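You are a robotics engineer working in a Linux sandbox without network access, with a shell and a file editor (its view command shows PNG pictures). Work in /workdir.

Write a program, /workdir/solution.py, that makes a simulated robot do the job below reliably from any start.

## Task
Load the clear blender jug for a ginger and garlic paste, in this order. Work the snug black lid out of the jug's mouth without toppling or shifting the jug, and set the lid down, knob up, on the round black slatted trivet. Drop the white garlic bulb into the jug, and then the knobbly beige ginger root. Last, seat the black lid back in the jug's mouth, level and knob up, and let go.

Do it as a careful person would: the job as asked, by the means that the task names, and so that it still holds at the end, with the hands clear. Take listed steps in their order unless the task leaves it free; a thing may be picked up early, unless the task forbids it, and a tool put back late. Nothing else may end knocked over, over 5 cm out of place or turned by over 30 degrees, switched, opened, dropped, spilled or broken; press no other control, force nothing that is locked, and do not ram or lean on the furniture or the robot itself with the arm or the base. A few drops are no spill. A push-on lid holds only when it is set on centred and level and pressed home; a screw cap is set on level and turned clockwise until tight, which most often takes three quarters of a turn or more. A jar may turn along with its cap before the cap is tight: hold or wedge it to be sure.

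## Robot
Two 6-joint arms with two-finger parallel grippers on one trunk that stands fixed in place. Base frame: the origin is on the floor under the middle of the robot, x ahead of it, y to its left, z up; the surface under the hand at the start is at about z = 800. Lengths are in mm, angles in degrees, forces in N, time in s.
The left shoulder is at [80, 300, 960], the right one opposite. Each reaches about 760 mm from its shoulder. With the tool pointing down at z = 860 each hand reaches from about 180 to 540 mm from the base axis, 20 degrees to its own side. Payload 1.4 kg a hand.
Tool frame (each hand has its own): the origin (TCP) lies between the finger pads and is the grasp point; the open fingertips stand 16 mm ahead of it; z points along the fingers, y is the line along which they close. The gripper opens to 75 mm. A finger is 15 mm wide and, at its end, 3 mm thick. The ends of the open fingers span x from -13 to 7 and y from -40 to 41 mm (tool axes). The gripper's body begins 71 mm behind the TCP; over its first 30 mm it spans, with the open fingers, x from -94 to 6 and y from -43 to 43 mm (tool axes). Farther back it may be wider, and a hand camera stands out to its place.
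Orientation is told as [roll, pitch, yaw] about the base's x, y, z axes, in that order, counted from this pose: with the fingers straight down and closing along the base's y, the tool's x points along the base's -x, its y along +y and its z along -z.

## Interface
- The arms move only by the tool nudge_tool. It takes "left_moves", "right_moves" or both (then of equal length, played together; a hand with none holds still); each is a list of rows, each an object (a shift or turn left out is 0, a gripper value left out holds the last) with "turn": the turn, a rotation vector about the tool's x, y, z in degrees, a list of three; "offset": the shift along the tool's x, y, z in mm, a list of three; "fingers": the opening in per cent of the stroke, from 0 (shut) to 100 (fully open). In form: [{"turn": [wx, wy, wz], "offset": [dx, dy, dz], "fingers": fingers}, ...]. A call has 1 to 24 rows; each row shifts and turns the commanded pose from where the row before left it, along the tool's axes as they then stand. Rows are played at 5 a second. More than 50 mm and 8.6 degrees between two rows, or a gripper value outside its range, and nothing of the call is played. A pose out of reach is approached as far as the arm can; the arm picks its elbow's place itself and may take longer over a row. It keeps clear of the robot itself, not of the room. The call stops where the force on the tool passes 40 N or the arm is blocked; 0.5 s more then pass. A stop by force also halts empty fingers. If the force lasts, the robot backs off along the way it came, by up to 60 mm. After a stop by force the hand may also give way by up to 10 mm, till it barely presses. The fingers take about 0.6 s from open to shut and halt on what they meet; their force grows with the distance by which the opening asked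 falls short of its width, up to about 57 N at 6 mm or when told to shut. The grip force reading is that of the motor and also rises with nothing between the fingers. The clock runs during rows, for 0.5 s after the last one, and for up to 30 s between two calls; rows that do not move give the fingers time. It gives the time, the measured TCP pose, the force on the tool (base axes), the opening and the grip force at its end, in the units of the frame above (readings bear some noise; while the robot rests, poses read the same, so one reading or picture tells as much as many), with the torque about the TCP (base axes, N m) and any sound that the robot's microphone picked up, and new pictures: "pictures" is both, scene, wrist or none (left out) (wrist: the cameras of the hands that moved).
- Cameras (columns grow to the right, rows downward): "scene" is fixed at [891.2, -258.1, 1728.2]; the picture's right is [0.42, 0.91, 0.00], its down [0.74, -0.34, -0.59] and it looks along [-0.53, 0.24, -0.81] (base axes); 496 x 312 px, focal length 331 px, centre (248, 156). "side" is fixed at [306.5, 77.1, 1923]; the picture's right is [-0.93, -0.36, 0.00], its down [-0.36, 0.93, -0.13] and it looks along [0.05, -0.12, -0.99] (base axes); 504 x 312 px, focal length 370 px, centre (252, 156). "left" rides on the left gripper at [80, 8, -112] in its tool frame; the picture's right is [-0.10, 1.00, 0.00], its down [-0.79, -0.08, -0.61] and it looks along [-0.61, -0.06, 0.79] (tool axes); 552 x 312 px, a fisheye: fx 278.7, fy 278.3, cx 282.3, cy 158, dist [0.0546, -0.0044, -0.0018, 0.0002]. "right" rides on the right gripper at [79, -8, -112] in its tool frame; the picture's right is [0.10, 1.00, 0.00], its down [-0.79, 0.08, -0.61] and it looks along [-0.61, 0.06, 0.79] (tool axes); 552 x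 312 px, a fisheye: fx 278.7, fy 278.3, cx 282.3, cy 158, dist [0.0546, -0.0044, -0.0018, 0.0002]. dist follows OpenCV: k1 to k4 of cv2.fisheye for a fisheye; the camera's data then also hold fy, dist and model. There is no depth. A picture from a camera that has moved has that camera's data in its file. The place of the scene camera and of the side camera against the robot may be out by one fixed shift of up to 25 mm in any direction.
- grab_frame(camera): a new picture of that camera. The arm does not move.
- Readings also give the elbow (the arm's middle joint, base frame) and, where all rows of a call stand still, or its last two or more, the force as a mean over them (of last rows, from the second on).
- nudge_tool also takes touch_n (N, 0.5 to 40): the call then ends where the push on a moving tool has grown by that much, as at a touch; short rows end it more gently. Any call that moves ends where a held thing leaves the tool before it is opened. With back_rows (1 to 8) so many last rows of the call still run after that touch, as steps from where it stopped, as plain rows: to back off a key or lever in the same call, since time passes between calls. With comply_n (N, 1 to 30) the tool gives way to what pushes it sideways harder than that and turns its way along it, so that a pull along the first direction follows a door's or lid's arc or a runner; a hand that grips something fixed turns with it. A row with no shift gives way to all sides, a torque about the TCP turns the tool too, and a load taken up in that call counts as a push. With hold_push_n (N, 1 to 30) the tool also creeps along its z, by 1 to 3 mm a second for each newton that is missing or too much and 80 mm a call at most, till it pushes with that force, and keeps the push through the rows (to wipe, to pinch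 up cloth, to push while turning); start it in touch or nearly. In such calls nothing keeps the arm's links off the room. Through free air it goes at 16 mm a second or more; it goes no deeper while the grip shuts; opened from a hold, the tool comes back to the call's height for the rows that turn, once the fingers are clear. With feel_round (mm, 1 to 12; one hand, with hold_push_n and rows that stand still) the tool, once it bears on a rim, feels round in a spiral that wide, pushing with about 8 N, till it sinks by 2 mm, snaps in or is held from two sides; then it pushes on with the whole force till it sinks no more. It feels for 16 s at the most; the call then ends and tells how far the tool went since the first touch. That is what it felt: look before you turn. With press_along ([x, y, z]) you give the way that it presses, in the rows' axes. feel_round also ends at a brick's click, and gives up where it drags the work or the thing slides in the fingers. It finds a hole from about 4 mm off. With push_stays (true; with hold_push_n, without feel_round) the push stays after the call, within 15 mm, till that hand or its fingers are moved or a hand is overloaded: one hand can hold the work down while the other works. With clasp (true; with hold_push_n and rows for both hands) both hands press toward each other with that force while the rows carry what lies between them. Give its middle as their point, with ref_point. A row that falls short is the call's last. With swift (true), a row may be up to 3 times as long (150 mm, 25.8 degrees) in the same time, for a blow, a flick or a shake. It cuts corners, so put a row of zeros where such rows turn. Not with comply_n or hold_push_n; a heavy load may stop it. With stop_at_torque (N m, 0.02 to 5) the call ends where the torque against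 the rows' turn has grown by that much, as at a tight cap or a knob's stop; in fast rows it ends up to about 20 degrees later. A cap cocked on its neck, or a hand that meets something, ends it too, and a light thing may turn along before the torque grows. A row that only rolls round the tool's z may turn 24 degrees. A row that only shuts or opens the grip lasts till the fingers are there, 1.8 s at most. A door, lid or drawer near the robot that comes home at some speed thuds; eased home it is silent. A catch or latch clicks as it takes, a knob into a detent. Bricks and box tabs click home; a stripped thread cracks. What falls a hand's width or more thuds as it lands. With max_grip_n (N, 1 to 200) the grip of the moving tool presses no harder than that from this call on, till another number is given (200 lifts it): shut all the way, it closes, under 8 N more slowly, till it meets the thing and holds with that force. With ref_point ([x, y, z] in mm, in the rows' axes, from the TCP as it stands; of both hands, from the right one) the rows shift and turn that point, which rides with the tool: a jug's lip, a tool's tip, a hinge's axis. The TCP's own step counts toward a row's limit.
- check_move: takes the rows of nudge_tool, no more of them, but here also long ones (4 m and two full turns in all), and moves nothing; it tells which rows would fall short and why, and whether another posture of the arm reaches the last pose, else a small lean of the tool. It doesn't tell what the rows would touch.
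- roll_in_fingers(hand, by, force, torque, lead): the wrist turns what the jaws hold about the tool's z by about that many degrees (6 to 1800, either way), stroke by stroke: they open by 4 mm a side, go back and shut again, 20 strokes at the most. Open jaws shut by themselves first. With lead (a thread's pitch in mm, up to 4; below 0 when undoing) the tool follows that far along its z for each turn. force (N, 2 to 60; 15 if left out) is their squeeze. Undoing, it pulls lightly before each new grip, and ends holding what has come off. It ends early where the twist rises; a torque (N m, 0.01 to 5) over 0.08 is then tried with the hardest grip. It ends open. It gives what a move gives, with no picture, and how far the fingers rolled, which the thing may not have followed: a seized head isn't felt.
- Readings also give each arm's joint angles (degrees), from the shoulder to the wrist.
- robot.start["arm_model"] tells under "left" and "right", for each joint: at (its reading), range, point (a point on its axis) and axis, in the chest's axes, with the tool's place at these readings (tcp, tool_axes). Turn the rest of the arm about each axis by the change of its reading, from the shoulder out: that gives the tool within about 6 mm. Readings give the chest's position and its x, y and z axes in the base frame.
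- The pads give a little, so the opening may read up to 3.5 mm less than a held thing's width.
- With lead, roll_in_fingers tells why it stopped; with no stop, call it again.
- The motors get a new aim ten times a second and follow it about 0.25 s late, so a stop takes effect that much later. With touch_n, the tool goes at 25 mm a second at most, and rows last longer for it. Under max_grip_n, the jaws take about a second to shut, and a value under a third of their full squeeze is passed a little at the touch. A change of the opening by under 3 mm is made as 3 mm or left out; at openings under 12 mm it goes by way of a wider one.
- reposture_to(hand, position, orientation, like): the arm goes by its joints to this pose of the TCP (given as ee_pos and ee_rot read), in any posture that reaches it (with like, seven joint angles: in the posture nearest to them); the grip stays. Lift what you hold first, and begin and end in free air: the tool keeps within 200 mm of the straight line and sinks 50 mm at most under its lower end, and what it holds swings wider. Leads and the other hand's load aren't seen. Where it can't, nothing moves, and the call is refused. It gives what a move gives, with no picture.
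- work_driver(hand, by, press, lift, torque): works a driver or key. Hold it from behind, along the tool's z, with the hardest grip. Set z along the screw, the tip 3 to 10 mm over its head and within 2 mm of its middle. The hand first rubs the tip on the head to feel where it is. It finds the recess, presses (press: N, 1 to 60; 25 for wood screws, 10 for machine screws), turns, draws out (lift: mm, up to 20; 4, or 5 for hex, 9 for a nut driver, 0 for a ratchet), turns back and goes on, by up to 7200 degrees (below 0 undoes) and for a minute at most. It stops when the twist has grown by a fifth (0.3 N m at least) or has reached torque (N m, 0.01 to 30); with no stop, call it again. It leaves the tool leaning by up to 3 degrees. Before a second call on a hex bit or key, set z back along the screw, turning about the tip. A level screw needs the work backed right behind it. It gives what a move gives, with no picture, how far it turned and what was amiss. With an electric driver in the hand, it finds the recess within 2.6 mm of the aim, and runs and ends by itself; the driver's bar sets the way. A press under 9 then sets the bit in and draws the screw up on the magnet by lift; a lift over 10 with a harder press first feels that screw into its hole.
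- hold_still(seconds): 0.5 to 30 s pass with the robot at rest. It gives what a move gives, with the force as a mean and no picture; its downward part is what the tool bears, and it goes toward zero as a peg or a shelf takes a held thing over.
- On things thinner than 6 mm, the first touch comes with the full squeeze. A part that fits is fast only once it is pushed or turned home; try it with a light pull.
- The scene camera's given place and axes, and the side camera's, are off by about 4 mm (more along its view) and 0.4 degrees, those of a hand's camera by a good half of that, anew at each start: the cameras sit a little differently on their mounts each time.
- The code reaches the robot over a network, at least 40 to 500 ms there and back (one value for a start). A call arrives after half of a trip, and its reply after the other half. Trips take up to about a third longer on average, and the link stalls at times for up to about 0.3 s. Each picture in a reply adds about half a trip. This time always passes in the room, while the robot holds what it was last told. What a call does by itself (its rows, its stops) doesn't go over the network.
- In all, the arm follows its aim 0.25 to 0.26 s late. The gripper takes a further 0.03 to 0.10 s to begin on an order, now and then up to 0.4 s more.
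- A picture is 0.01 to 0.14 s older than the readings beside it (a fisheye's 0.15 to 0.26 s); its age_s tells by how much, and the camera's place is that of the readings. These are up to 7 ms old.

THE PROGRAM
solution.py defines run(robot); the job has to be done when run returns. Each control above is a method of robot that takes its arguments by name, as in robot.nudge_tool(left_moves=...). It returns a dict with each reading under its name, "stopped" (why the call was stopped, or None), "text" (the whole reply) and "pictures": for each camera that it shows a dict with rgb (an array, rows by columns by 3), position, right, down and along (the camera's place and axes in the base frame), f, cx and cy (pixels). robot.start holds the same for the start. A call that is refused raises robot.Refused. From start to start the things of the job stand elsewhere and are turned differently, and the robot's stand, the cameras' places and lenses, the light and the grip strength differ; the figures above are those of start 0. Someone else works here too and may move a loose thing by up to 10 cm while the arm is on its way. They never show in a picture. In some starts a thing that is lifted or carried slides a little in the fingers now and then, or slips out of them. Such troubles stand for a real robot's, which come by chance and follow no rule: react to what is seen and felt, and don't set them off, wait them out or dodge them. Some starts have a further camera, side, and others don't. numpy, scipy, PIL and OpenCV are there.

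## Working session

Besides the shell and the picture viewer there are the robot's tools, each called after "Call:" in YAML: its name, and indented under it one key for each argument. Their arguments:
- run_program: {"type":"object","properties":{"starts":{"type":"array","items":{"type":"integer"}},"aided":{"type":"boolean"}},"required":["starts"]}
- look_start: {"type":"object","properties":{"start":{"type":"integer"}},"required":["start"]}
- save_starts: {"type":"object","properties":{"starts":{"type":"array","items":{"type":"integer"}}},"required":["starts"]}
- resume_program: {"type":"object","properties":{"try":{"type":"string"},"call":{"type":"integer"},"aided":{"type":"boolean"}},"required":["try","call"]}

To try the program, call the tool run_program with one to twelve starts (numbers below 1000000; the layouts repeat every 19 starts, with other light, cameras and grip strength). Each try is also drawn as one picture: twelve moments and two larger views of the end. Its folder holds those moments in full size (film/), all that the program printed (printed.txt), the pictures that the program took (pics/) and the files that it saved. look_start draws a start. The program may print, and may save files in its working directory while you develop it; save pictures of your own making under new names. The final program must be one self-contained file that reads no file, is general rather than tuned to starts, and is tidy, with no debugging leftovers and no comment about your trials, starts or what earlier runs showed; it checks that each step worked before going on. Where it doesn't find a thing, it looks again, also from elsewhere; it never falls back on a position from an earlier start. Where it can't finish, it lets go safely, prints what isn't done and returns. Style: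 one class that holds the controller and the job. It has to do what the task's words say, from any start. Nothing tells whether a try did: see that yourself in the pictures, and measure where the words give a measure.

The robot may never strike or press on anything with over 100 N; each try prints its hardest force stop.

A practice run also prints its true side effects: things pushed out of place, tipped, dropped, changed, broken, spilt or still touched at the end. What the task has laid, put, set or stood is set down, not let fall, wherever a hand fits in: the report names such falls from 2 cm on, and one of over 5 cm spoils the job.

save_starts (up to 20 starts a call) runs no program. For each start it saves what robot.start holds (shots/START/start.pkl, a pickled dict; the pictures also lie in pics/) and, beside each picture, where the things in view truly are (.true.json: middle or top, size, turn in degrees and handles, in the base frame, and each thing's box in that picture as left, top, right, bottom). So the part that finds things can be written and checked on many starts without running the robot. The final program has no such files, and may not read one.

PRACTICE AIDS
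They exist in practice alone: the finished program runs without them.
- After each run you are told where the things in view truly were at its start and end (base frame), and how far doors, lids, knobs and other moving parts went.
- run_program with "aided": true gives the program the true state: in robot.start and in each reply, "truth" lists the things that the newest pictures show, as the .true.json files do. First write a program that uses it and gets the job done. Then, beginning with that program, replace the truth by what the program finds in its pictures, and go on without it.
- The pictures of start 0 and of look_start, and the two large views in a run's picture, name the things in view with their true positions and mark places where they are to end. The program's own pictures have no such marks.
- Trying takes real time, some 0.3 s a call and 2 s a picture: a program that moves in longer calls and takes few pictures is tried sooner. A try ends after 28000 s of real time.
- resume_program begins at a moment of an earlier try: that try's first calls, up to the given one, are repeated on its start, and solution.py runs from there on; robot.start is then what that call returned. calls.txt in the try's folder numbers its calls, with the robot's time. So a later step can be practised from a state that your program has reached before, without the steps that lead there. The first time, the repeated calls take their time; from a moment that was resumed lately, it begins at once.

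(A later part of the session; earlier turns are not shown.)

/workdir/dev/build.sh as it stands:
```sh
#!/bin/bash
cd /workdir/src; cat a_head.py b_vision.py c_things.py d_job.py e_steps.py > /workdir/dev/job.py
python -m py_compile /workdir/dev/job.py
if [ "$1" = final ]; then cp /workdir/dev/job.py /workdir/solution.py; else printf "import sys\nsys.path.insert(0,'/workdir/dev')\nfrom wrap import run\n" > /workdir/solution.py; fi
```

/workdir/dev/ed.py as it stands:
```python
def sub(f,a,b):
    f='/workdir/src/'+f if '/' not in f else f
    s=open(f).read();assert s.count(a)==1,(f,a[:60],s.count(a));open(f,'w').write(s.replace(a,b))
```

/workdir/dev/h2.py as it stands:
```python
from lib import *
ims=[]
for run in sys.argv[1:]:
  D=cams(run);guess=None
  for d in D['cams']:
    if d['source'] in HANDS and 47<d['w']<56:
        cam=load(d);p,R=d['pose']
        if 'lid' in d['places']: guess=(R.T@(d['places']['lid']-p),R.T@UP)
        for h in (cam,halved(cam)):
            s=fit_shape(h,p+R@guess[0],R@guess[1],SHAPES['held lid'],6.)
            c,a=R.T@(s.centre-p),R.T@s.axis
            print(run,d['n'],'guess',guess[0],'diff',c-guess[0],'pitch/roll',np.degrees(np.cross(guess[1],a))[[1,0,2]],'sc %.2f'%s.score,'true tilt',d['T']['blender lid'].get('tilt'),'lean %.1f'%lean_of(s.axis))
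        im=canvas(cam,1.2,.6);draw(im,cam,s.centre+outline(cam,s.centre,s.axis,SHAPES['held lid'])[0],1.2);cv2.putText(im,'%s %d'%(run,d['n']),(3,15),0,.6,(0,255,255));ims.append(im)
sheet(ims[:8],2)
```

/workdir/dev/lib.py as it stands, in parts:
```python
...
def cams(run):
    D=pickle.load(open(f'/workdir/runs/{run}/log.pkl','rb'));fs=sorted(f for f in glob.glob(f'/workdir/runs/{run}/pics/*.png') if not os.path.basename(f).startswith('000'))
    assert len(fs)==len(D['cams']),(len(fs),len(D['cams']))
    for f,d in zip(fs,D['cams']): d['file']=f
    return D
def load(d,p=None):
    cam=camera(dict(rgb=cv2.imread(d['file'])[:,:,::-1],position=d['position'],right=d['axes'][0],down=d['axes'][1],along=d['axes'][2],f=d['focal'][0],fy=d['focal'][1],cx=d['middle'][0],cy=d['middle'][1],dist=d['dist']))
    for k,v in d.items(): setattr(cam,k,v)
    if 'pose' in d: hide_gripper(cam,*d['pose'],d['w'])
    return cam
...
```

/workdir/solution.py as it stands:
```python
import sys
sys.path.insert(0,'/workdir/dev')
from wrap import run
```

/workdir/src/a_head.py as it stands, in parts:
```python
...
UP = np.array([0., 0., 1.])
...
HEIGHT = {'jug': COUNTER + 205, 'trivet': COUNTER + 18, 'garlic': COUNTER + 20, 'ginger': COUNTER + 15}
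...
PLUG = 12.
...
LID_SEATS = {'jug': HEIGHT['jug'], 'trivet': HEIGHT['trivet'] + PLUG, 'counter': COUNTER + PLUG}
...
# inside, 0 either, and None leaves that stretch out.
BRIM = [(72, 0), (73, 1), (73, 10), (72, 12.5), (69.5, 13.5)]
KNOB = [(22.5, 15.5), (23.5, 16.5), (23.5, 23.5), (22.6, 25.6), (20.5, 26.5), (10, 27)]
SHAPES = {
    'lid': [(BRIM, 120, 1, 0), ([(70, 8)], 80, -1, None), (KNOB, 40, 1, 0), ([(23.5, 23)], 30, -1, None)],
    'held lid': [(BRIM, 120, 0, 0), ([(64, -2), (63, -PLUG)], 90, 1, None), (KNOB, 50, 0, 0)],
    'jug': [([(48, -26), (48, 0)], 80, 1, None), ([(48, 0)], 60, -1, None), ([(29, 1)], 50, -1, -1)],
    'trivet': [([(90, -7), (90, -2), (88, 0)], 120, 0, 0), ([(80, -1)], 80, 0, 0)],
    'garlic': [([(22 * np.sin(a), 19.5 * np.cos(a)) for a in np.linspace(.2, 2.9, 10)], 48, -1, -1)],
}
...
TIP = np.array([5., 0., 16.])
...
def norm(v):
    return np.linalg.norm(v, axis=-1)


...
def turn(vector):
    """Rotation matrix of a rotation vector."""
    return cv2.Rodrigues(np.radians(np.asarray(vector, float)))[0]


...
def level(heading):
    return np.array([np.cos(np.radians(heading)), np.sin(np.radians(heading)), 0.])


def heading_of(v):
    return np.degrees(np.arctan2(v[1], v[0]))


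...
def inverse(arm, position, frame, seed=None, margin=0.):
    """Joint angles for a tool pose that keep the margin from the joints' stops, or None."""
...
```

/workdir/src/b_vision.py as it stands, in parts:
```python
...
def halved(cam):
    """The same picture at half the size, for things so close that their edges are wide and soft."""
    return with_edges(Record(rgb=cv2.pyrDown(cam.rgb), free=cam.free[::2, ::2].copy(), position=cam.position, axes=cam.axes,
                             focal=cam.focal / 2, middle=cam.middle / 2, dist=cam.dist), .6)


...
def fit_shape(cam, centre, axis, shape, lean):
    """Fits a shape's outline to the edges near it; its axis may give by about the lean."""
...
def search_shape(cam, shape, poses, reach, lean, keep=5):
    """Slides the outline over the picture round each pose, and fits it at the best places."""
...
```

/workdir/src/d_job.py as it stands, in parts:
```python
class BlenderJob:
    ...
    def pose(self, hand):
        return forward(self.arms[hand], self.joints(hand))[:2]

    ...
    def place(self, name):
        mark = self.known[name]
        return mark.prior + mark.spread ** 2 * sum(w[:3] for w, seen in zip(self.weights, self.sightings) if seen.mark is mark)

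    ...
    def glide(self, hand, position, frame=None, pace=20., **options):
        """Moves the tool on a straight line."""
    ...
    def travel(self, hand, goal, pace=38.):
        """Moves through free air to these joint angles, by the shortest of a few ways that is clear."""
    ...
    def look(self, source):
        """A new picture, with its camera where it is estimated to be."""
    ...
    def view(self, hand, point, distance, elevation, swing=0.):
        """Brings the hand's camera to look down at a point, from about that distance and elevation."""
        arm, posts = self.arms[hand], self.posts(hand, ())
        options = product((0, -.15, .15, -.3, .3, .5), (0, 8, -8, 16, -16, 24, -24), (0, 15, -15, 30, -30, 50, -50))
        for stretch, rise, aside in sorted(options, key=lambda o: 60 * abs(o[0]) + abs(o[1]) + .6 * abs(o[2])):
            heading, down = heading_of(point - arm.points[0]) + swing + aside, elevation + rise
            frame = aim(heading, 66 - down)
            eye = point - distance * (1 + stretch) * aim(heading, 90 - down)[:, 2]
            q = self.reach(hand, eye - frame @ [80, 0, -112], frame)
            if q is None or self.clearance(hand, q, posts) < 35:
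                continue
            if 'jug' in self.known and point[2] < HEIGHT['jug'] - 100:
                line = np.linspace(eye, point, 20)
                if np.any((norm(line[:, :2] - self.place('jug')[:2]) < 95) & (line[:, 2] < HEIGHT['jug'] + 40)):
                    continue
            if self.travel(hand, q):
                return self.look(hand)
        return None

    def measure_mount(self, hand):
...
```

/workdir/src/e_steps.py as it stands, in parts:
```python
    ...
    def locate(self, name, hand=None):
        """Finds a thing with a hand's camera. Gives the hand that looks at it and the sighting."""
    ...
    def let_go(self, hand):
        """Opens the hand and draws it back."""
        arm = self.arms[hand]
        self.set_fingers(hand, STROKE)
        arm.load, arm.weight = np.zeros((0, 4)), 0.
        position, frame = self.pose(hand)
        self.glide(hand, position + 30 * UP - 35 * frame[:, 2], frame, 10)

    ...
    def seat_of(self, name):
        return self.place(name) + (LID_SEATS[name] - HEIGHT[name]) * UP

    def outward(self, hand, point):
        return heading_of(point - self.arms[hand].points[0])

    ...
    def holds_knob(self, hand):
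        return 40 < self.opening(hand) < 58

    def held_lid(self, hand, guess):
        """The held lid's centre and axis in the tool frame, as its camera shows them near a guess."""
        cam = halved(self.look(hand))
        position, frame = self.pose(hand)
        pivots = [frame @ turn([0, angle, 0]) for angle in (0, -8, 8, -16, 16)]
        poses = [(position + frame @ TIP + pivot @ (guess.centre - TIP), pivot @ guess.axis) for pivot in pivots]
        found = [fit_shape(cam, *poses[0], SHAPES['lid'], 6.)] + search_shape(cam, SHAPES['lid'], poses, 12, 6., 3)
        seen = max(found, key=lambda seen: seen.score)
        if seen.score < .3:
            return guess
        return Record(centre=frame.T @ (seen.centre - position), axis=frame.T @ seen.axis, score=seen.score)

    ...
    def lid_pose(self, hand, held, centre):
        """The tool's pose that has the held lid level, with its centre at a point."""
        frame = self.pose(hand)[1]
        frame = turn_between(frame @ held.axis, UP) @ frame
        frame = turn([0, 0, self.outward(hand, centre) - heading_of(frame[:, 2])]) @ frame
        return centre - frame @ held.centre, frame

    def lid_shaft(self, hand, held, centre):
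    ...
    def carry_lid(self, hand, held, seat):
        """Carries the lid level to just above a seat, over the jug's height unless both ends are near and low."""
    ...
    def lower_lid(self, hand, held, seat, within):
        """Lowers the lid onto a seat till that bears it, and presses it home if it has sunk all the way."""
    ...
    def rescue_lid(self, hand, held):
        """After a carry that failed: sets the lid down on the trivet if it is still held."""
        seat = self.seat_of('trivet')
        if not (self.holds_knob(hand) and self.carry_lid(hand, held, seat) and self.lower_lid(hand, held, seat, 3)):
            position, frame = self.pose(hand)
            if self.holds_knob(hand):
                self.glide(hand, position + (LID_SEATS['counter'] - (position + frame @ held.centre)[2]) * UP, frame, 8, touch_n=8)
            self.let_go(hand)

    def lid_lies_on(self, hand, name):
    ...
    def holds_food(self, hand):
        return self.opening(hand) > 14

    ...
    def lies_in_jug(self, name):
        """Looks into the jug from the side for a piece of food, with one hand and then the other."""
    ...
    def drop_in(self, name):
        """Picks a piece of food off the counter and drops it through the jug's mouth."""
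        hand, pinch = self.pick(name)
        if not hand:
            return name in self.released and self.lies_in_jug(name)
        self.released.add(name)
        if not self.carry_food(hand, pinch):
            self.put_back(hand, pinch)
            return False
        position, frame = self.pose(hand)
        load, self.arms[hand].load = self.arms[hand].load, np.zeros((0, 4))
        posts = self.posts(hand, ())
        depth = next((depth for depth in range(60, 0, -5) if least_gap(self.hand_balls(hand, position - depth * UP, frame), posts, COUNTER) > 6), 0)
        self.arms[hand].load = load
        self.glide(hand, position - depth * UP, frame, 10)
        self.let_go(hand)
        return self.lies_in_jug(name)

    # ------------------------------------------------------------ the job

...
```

View /workdir/pics/a.png

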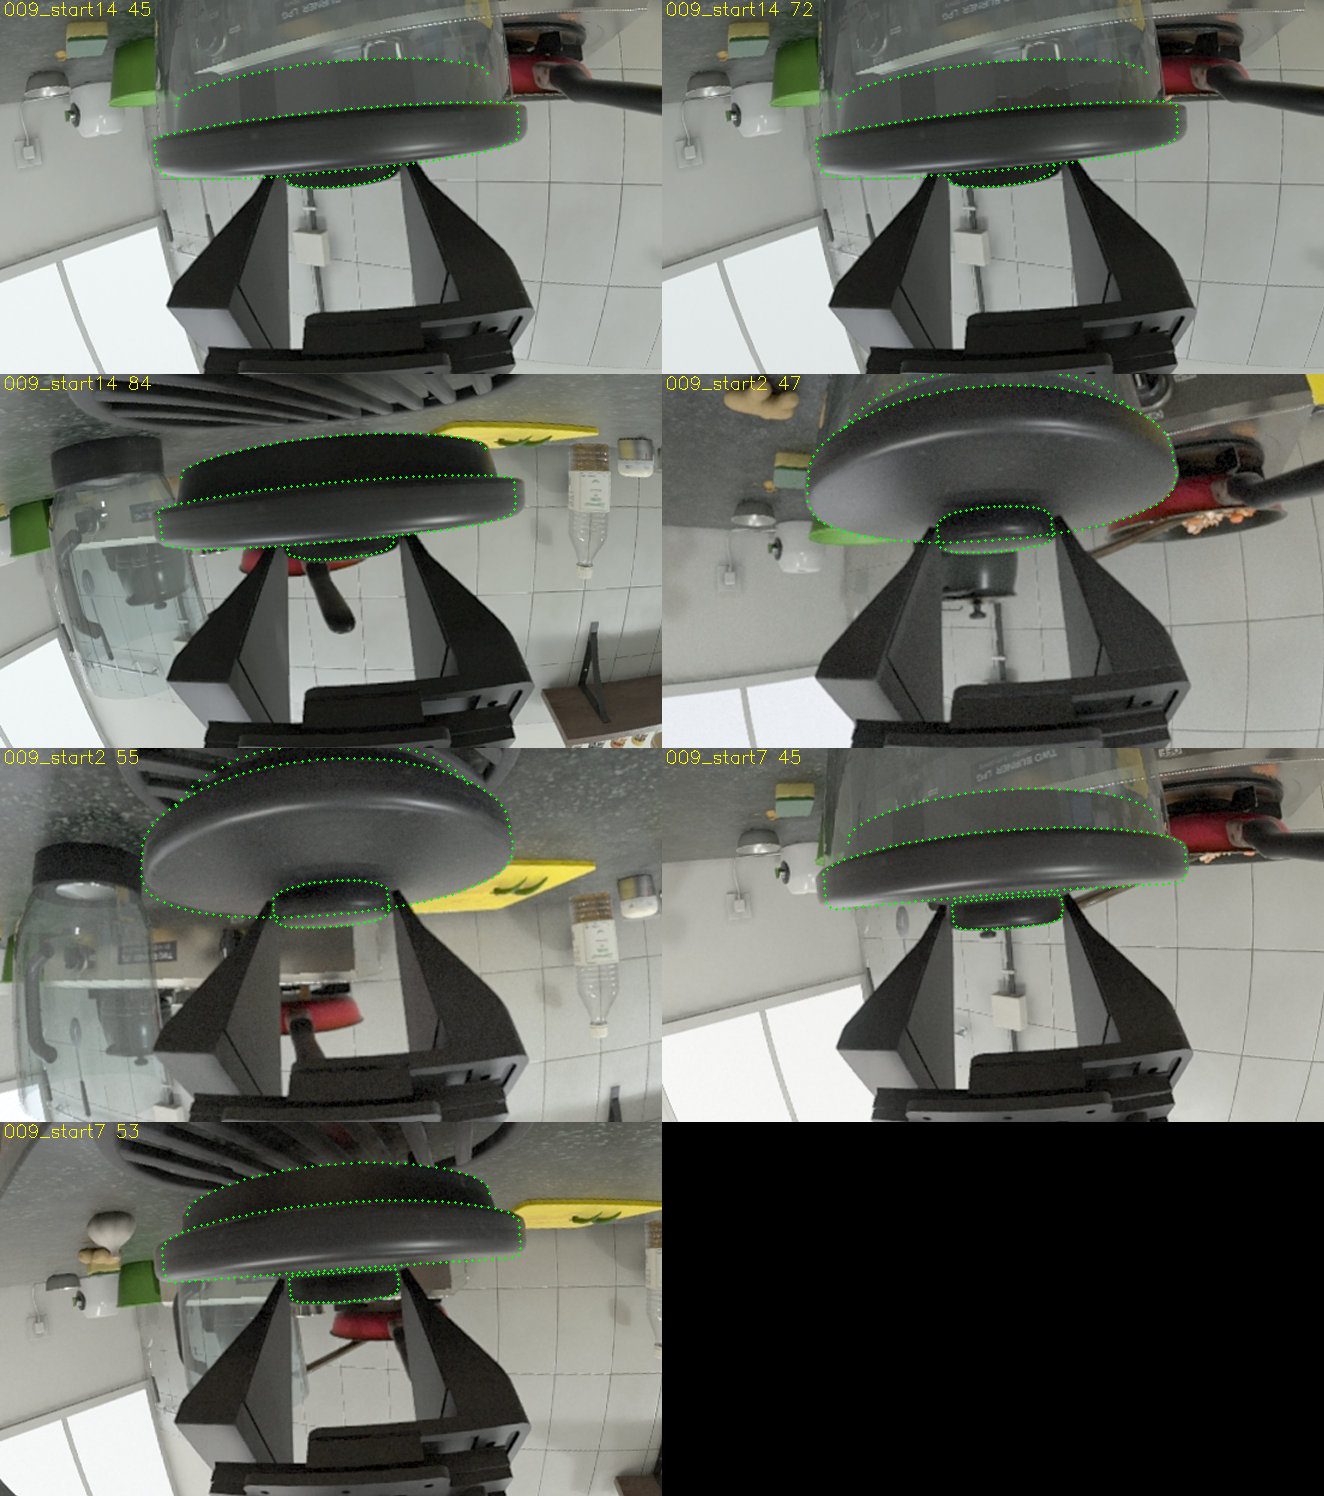

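```bash
cd /workdir/dev; cat > h3.py <<'E'
from lib import *
S=[]
for run in sys.argv[1:]:
  D=cams(run);guess=None
  for d in D['cams']:
    if d['source'] in HANDS and 47<d['w']<56:
        cam=load(d);p,R=d['pose']
        if 'lid' in d['places']: guess=(R.T@(d['places']['lid']-p),R.T@UP)
        S.append((cam,p,R,guess))
def shape(x):
    R,h0,rb,h1,h2,rt,pr,pd,kr,kt=x
    return [([(R-rb,h0),(R,h0+rb),(R,h1),(R-.3*rt,h1+.7*(h2-h1)),(R-rt,h2)],120,0,0),([(pr+1,-2),(pr,-pd)],90,1,None),([(kr-1,15.5),(kr,16.5),(kr,kt-3.5),(kr-.9,kt-1.4),(kr-3,kt-.5),(10,kt)],50,0,0)]
def ev(x,pr=False):
    t=0
    for cam,p,R,g in S:
        s=fit_shape(cam,p+R@g[0],R@g[1],shape(x),6.);c,a=R.T@(s.centre-p),R.T@s.axis
        t+=s.score-.002*(norm(c-g[0])**2)
        if pr: print(cam.n,'diff',c-g[0],'pitch',np.degrees(np.cross(g[1],a))[[1,0,2]],'%.2f'%s.score)
    return t/len(S)
x=np.array([73,0,1,10,13.5,3.5,63,12,23.5,27]);best=ev(x,True)
for st in (1,.5,.5,.25):
    for i in range(len(x)):
        for sg in (1,-1):
            while True:
                y=x.copy();y[i]+=sg*st;v=ev(y)
                if v>best: x,best=y,v
                else: break
    print(st,best,x.round(2).tolist(),flush=True)
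ev(x,True)
E
time python h3.py 009_start14 009_start2 009_start7 008_start2 008_start7
```

```text
45 diff [-0.3  0.6  0.9] pitch [ 0.1  0.1 -0.2] 0.68
72 diff [-1.  -1.   1.5] pitch [-0.2  0.1 -0.3] 0.66
84 diff [-2.1 -0.1  4. ] pitch [-0.3  0.1 -0.2] 0.71
47 diff [ 0.9  1.3 -1.2] pitch [ 0.4 -0.1  0.2] 0.59
55 diff [ 0.5  0.5 -0.3] pitch [-0.2 -0.   0. ] 0.44
45 diff [-1.2  0.9  0.7] pitch [-0.9 -0.3  0.5] 0.67
53 diff [-1.9 -0.   1.5] pitch [-1.4 -0.2  0.4] 0.53
42 diff [ 0.3  0.8 -0. ] pitch [ 0.5 -0.1  0.1] 0.58
45 diff [-0.9 -1.5  1.5] pitch [ 0.1 -0.6  0.7] 0.17
49 diff [ 0.8  0.  -2. ] pitch [ 0.6  0.1 -0.1] 0.12
37 diff [-1.3  0.5  1.7] pitch [-1.  -0.1  0.2] 0.69
40 diff [-0.2  0.1  0.3] pitch [-1.   0.8 -1.3] 0.27
44 diff [ 2.2  0.1 -3.6] pitch [ 2.  -0.6  1.1] 0.33
1 0.5439988896466856 [75.0, 0.0, 2.0, 8.0, 12.5, 6.5, 63.0, 12.0, 22.5, 27.0]
0.5 0.5478337566392917 [75.0, 0.0, 2.0, 8.0, 12.5, 5.5, 63.0, 12.0, 22.5, 27.0]
0.5 0.5490541151433669 [75.0, 0.0, 2.0, 8.5, 12.5, 5.5, 63.0, 12.0, 22.5, 27.0]
0.25 0.5499181014680806 [75.0, 0.0, 2.0, 8.5, 12.5, 5.75, 63.0, 12.0, 22.75, 27.0]
45 diff [-0.3 -1.1  0.6] pitch [-0.   0.2 -0.4] 0.81
72 diff [-1.  -0.6  1.4] pitch [-0.2  0.1 -0.3] 0.80
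84 diff [-2.1  0.5  1.6] pitch [-1.   0.1 -0.1] 0.74
47 diff [-1.3  1.   0.8] pitch [-1.  -0.1  0.1] 0.69
55 diff [-1.6  0.3  1.2] pitch [-1.4  0.1 -0.1] 0.59
45 diff [-1.2  0.6 -0. ] pitch [-0.9 -0.2  0.4] 0.66
53 diff [-1.9 -0.4 -0.5] pitch [-1.7 -0.1  0.2] 0.63
42 diff [-2.   0.5  2.1] pitch [-1.  -0.1  0.1] 0.68
45 diff [-0.7 -0.4 -0.9] pitch [ 0.7 -0.2  0.2] 0.16
49 diff [-1.  -0.6  0.4] pitch [ 0.7  0.  -0. ] 0.12
37 diff [-1.4 -0.3  1.2] pitch [-1.1  0.   0. ] 0.74
40 diff [0.9 0.6 0.6] pitch [ 1.   0.8 -1.3] 0.34
44 diff [ 1.4 -0.7 -1.2] pitch [ 0.9 -0.4  0.6] 0.31
real	0m23.565s
user	0m23.419s
sys	0m0.113s
```

```bash
cd /workdir/dev; python - <<'E'
from ed import sub
sub('a_head.py',"""BRIM = [(72, 0), (73, 1), (73, 10), (72, 12.5), (69.5, 13.5)]
KNOB = [(22.5, 15.5), (23.5, 16.5), (23.5, 23.5), (22.6, 25.6), (20.5, 26.5), (10, 27)]
SHAPES = {
    'lid': [(BRIM, 120, 1, 0), ([(70, 8)], 80, -1, None), (KNOB, 40, 1, 0), ([(23.5, 23)], 30, -1, None)],
    'held lid': [(BRIM, 120, 0, 0), ([(64, -2), (63, -PLUG)], 90, 1, None), (KNOB, 50, 0, 0)],
""","""KNOB = [(22.5, 15.5), (23.5, 16.5), (23.5, 23.5), (22.6, 25.6), (20.5, 26.5), (10, 27)]
SHAPES = {
    'lid': [([(72, 0), (73, 1), (73, 10), (72, 12.5), (69.5, 13.5)], 120, 1, 0),
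            ([(70, 8)], 80, -1, None), (KNOB, 40, 1, 0), ([(23.5, 23)], 30, -1, None)],
    'held lid': [([(72.5, 0), (74.5, 2), (74.5, 8.5), (73, 11.3), (69, 12.5)], 120, 0, 0),
                 ([(64, -2), (63, -PLUG)], 90, 1, None), (KNOB, 50, 0, 0)],
""")
E
python h2.py 008_start2 008_start7; grep -n held ../runs/008_start*/log.txt | cut -c1-220
```

```text
008_start2 42 guess [17.7 -0.4 24.8] diff [-1.3  0.6  1.1] pitch/roll [-0.7 -0.1  0.1] sc 0.65 true tilt 0 lean 0.7
008_start2 42 guess [17.7 -0.4 24.8] diff [-1.5  0.7  1.4] pitch/roll [-0.9 -0.1  0.1] sc 0.71 true tilt 0 lean 0.9
008_start2 45 guess [46.9 -0.5 55.9] diff [ 1.1  0.  -1.5] pitch/roll [ 0.9 -1.1  1.1] sc 0.15 true tilt 1 lean 1.8
008_start2 45 guess [46.9 -0.5 55.9] diff [-5.3 -2.4  0.7] pitch/roll [-1.8  0.7 -0.8] sc 0.20 true tilt 1 lean 2.1
008_start2 49 guess [46.9 -0.5 55.9] diff [ 0.7 -0.1 -2.8] pitch/roll [ 0.1  0.1 -0.1] sc 0.12 true tilt 1 lean 1.0
008_start2 49 guess [46.9 -0.5 55.9] diff [-5.5  2.8 -0.5] pitch/roll [-1.4  1.9 -2. ] sc 0.20 true tilt 1 lean 3.8
008_start7 37 guess [19.7  0.3 19.9] diff [-1.3 -0.5  1. ] pitch/roll [-1.1  0.  -0. ] sc 0.73 true tilt 0 lean 1.1
008_start7 37 guess [19.7  0.3 19.9] diff [-1.1 -0.5  1.5] pitch/roll [-0.8  0.  -0.1] sc 0.74 true tilt 0 lean 0.8
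008_start7 40 guess [52.9  0.4 43.5] diff [ 0.5 -0.2  0.5] pitch/roll [ 0.8  0.4 -0.6] sc 0.29 true tilt 2 lean 1.0
008_start7 40 guess [52.9  0.4 43.5] diff [-0.9 -1.5  2.5] pitch/roll [-2.2  0.7 -1.1] sc 0.39 true tilt 2 lean 2.5
008_start7 44 guess [52.9  0.4 43.5] diff [ 0.8 -1.5  0.9] pitch/roll [ 0.8 -0.3  0.5] sc 0.30 true tilt 2 lean 1.9
008_start7 44 guess [52.9  0.4 43.5] diff [ 0.7 -1.7  1.3] pitch/roll [ 0.8  0.1 -0.2] sc 0.37 true tilt 2 lean 1.7
../runs/008_start2/log.txt:38: 42  62.1   held [18.   0.4 24.3] ax [-42.8  -0.3 -38.1] sc 0.57 est-true [2.3 7.2 0.9] lean 0.4 lid:[ 531     2  1004.6]/0 jug:[ 530     0  1005.5]/0
../runs/008_start2/log.txt:41: 45  67.3   held [18.4  0.4 24.3] ax [-43.5  -0.3 -37.3] sc 0.44 est-true [1.8 7.9 0.1] lean 2.5 lid:[ 529     3  1047.6]/1 jug:[ 530     0  1005.5]/0
../runs/008_start2/log.txt:46: 49  75.4   held [18.3 -0.3 24.1] ax [-43.4  -0.1 -37.4] sc 0.41 est-true [-4.7  8.2 -0.1] lean 1.3 lid:[473  235  848.6]/1 jug:[ 530     0  1005.5]/0
../runs/008_start7/log.txt:33: 37  60.9   held [19.6 -0.1 18.4] ax [-49.3  -0.  -29.1] sc 0.59 est-true [1.2 3.6 1.5] lean 0.9 lid:[ 581   -49  1004.6]/0 jug:[ 580   -50  1005.5]/0
../runs/008_start7/log.txt:36: 40  67.0   held [19.1 -1.1 19.7] ax [-49.4   0.3 -29. ] sc 0.47 est-true [2.3 2.5 0.9] lean 0.9 lid:[ 578   -48  1045.6]/2 jug:[ 580   -50  1005.5]/0
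../runs/008_start7/log.txt:41: 44  75.9   held [19.5  0.1 18.5] ax [-49.4   0.2 -28.9] sc 0.51 est-true [-1.1  4.2  2.5] lean 1.7 lid:[435  147  845.6]/2 jug:[ 580   -50  1005.5]/0
```

View /workdir/pics/a.png

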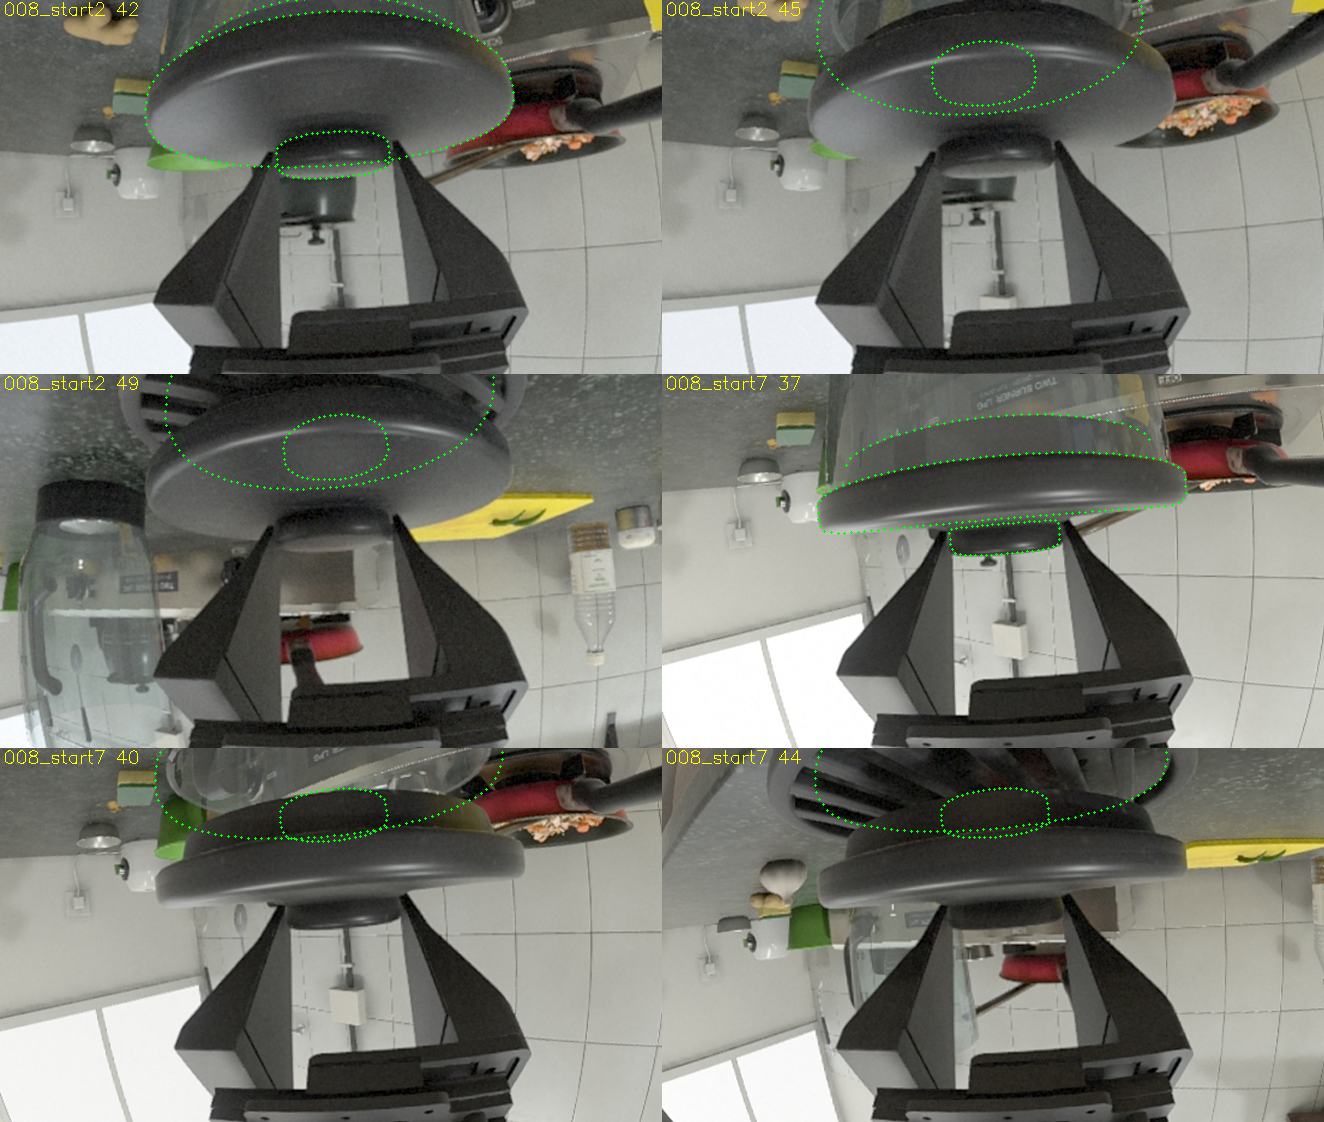

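```bash
cd /workdir/dev; python - <<'E'
from ed import sub
sub('d_job.py',"""            if 'jug' in self.known and point[2] < HEIGHT['jug'] - 100:
                line = np.linspace(eye, point, 20)
                if np.any((norm(line[:, :2] - self.place('jug')[:2]) < 95) & (line[:, 2] < HEIGHT['jug'] + 40)):
                    continue
            if self.travel(hand, q):
                return self.look(hand)
        return None
""","""            if not self.behind_jug(eye, point) and self.travel(hand, q):
                return self.look(hand)
        return None

    def behind_jug(self, eye, point):
        if 'jug' not in self.known:
            return False
        line = np.linspace(eye, point, 20)
        within = (norm(line[:, :2] - self.place('jug')[:2]) < 95) & (line[:, 2] < HEIGHT['jug'] + 40)
        return within.any() and not within[-1]
""")
sub('e_steps.py',"""        cam = halved(self.look(hand))
        position, frame = self.pose(hand)
        pivots = [frame @ turn([0, angle, 0]) for angle in (0, -8, 8, -16, 16)]
        poses = [(position + frame @ TIP + pivot @ (guess.centre - TIP), pivot @ guess.axis) for pivot in pivots]
        found = [fit_shape(cam, *poses[0], SHAPES['lid'], 6.)] + search_shape(cam, SHAPES['lid'], poses, 12, 6., 3)
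        seen = max(found, key=lambda seen: seen.score)
        if seen.score < .3:
            return guess
""","""        cam, shape = self.look(hand), SHAPES['held lid']
        position, frame = self.pose(hand)
        pivots = [frame @ turn([0, angle, 0]) for angle in (0, -5, 5, -10, 10, -16, 16, -23, 23)]
        poses = [(position + frame @ TIP + pivot @ (guess.centre - TIP), pivot @ guess.axis) for pivot in pivots]
        poses = poses[:1] + [(seen.centre, seen.axis) for seen in search_shape(halved(cam), shape, poses, 12, 6., 4)]
        seen = max((fit_shape(cam, *pose, shape, 6.) for pose in poses), key=lambda seen: seen.score)
        if seen.score < .4:
            return guess
""")
sub('e_steps.py',"""        frame = turn([0, 0, self.outward(hand, centre) - heading_of(frame[:, 2])]) @ frame
        return centre - frame @ held.centre, frame
""","""        heading = self.outward(hand, centre)
        frame = turn([0, 0, heading - heading_of(frame[:, 2])]) @ frame
        poses = [(centre - raised @ held.centre, raised) for tilt in range(0, 24, 2) for raised in [turn(-tilt * level(heading + 90)) @ frame]]
        return next((pose for pose in poses if inverse(self.arms[hand], *pose, margin=1) is not None), poses[0])
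""")
sub('e_steps.py','''"""The tool's pose that has the held lid level, with its centre at a point."""''','''"""The tool's pose that has the held lid's centre at a point, and the lid as level as the arm allows."""''')
sub('e_steps.py','''        """After a carry that failed: sets the lid down on the trivet if it is still held."""
        seat = self.seat_of('trivet')
        if not (self.holds_knob(hand) and self.carry_lid(hand, held, seat) and self.lower_lid(hand, held, seat, 3)):
            position, frame = self.pose(hand)
            if self.holds_knob(hand):
                self.glide(hand, position + (LID_SEATS['counter'] - (position + frame @ held.centre)[2]) * UP, frame, 8, touch_n=8)
            self.let_go(hand)
''','''        """After a carry that failed: sets a lid that is still held on the trivet, on the jug or on what is below."""
        for seat in map(self.seat_of, ('trivet', 'jug')):
            if self.holds_knob(hand) and self.carry_lid(hand, held, seat) and self.lower_lid(hand, held, seat, 3):
                return
        if self.holds_knob(hand):
            position, frame = self.pose(hand)
            self.glide(hand, position + (LID_SEATS['counter'] - (position + frame @ held.centre)[2]) * UP, frame, 8, touch_n=8)
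        self.let_go(hand)
''')
sub('e_steps.py','''        self.glide(hand, position - depth * UP, frame, 10)
        self.let_go(hand)
        return self.lies_in_jug(name)
''','''        self.glide(hand, position - depth * UP, frame, 10)
        dropped = self.holds_food(hand)
        self.let_go(hand)
        return self.lies_in_jug(name) or (dropped and not self.locate(name)[1])
''')
E
./build.sh; echo ok
```

```text
ok
```

Call:
run_program:
  starts: [2,14]
  aided: true

```text
start 2: the program ran to its end; ended at 224 s after 143 calls; force stops 0; side effects: none; picture: runs/010_start2/film.png
truly, at the start (base frame, mm): blender lid middle [530.0, 0.0, 1012.0], turned -90.0 degrees; trivet middle [476.0, 234.0, 809.0], turned -139.0 degrees; garlic bulb middle [483.0, -188.0, 821.0], turned -51.0 degrees; blender jug middle [530.0, -25.0, 903.0], turned -90.0 degrees; ginger root middle [494.0, -299.0, 815.0], turned 19.0 degrees; sponge middle [610.0, -500.0, 816.0]; right burner knob middle [707.0, -294.0, 868.0], turned to 0.0 degrees (shut 0.0, open 180.0); left burner knob middle [707.0, 50.0, 868.0], turned to 0.0 degrees (shut 0.0, open 180.0); jackfruit seed middle [628.0, 615.0, 811.0], turned -47.0 degrees; chilli middle [780.0, 400.0, 816.0], turned -20.0 degrees; husk bowl middle [450.0, 700.0, 818.0], turned -90.0 degrees; jackfruit seed middle [663.0, 608.0, 810.0], turned -7.0 degrees; seed husk middle [432.0, 706.0, 808.0], turned 80.0 degrees; seed husk middle [462.0, 714.0, 808.0], turned -70.0 degrees; chilli middle [795.0, 435.0, 816.0], turned -14.0 degrees; jackfruit seed bowl middle [660.0, 645.0, 825.0], turned -90.0 degrees
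truly, at the end (base frame, mm): blender lid middle [528.0, 3.0, 1012.0], turned -89.0 degrees; trivet middle [476.0, 234.0, 809.0], turned -139.0 degrees; garlic bulb middle [563.0, -10.0, 846.0], turned -2.0 degrees; blender jug middle [530.0, -25.0, 903.0], turned -90.0 degrees; ginger root middle [517.0, 11.0, 848.0], turned 42.0 degrees; sponge middle [610.0, -500.0, 816.0]; husk bowl middle [450.0, 700.0, 818.0], turned -90.0 degrees
truly, parts that move: right burner knob turns from 0 (shut) to 180 (open) degrees: 0 at the start, 0 to 0 on the way, 0 at the end; left burner knob turns from 0 (shut) to 180 (open) degrees: 0 at the start, 0 to 0 on the way, 0 at the end
The jug is loaded and closed.

start 14: the program ran to its end; ended at 288 s after 142 calls; force stops 0; side effects: none; picture: runs/010_start14/film.png
truly, at the start (base frame, mm): blender lid middle [630.0, 0.0, 1012.0], turned -90.0 degrees; trivet middle [546.0, 217.0, 809.0], turned -163.0 degrees; garlic bulb middle [487.0, -217.0, 821.0], turned 124.0 degrees; blender jug middle [630.0, -25.0, 903.0], turned -90.0 degrees; ginger root middle [579.0, -302.0, 815.0], turned 104.0 degrees; sponge middle [710.0, -500.0, 816.0]; right burner knob middle [807.0, -294.0, 868.0], turned to 0.0 degrees (shut 0.0, open 180.0); husk bowl middle [550.0, 700.0, 818.0], turned -90.0 degrees
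truly, at the end (base frame, mm): blender lid middle [543.0, 219.0, 837.0], turned -72.0 degrees; trivet middle [546.0, 217.0, 809.0], turned -163.0 degrees; garlic bulb middle [647.0, 22.0, 849.0], turned 149.0 degrees; blender jug middle [630.0, -25.0, 903.0], turned -90.0 degrees; ginger root middle [598.0, -297.0, 815.0], turned 96.0 degrees
truly, parts that move: right burner knob turns from 0 (shut) to 180 (open) degrees: 0 at the start, 0 to 0 on the way, 0 at the end; left burner knob turns from 0 (shut) to 180 (open) degrees: 0 at the start, 0 to 0 on the way, 0 at the end
Not done: dropping the ginger into the jug; seating the lid in the jug.
```

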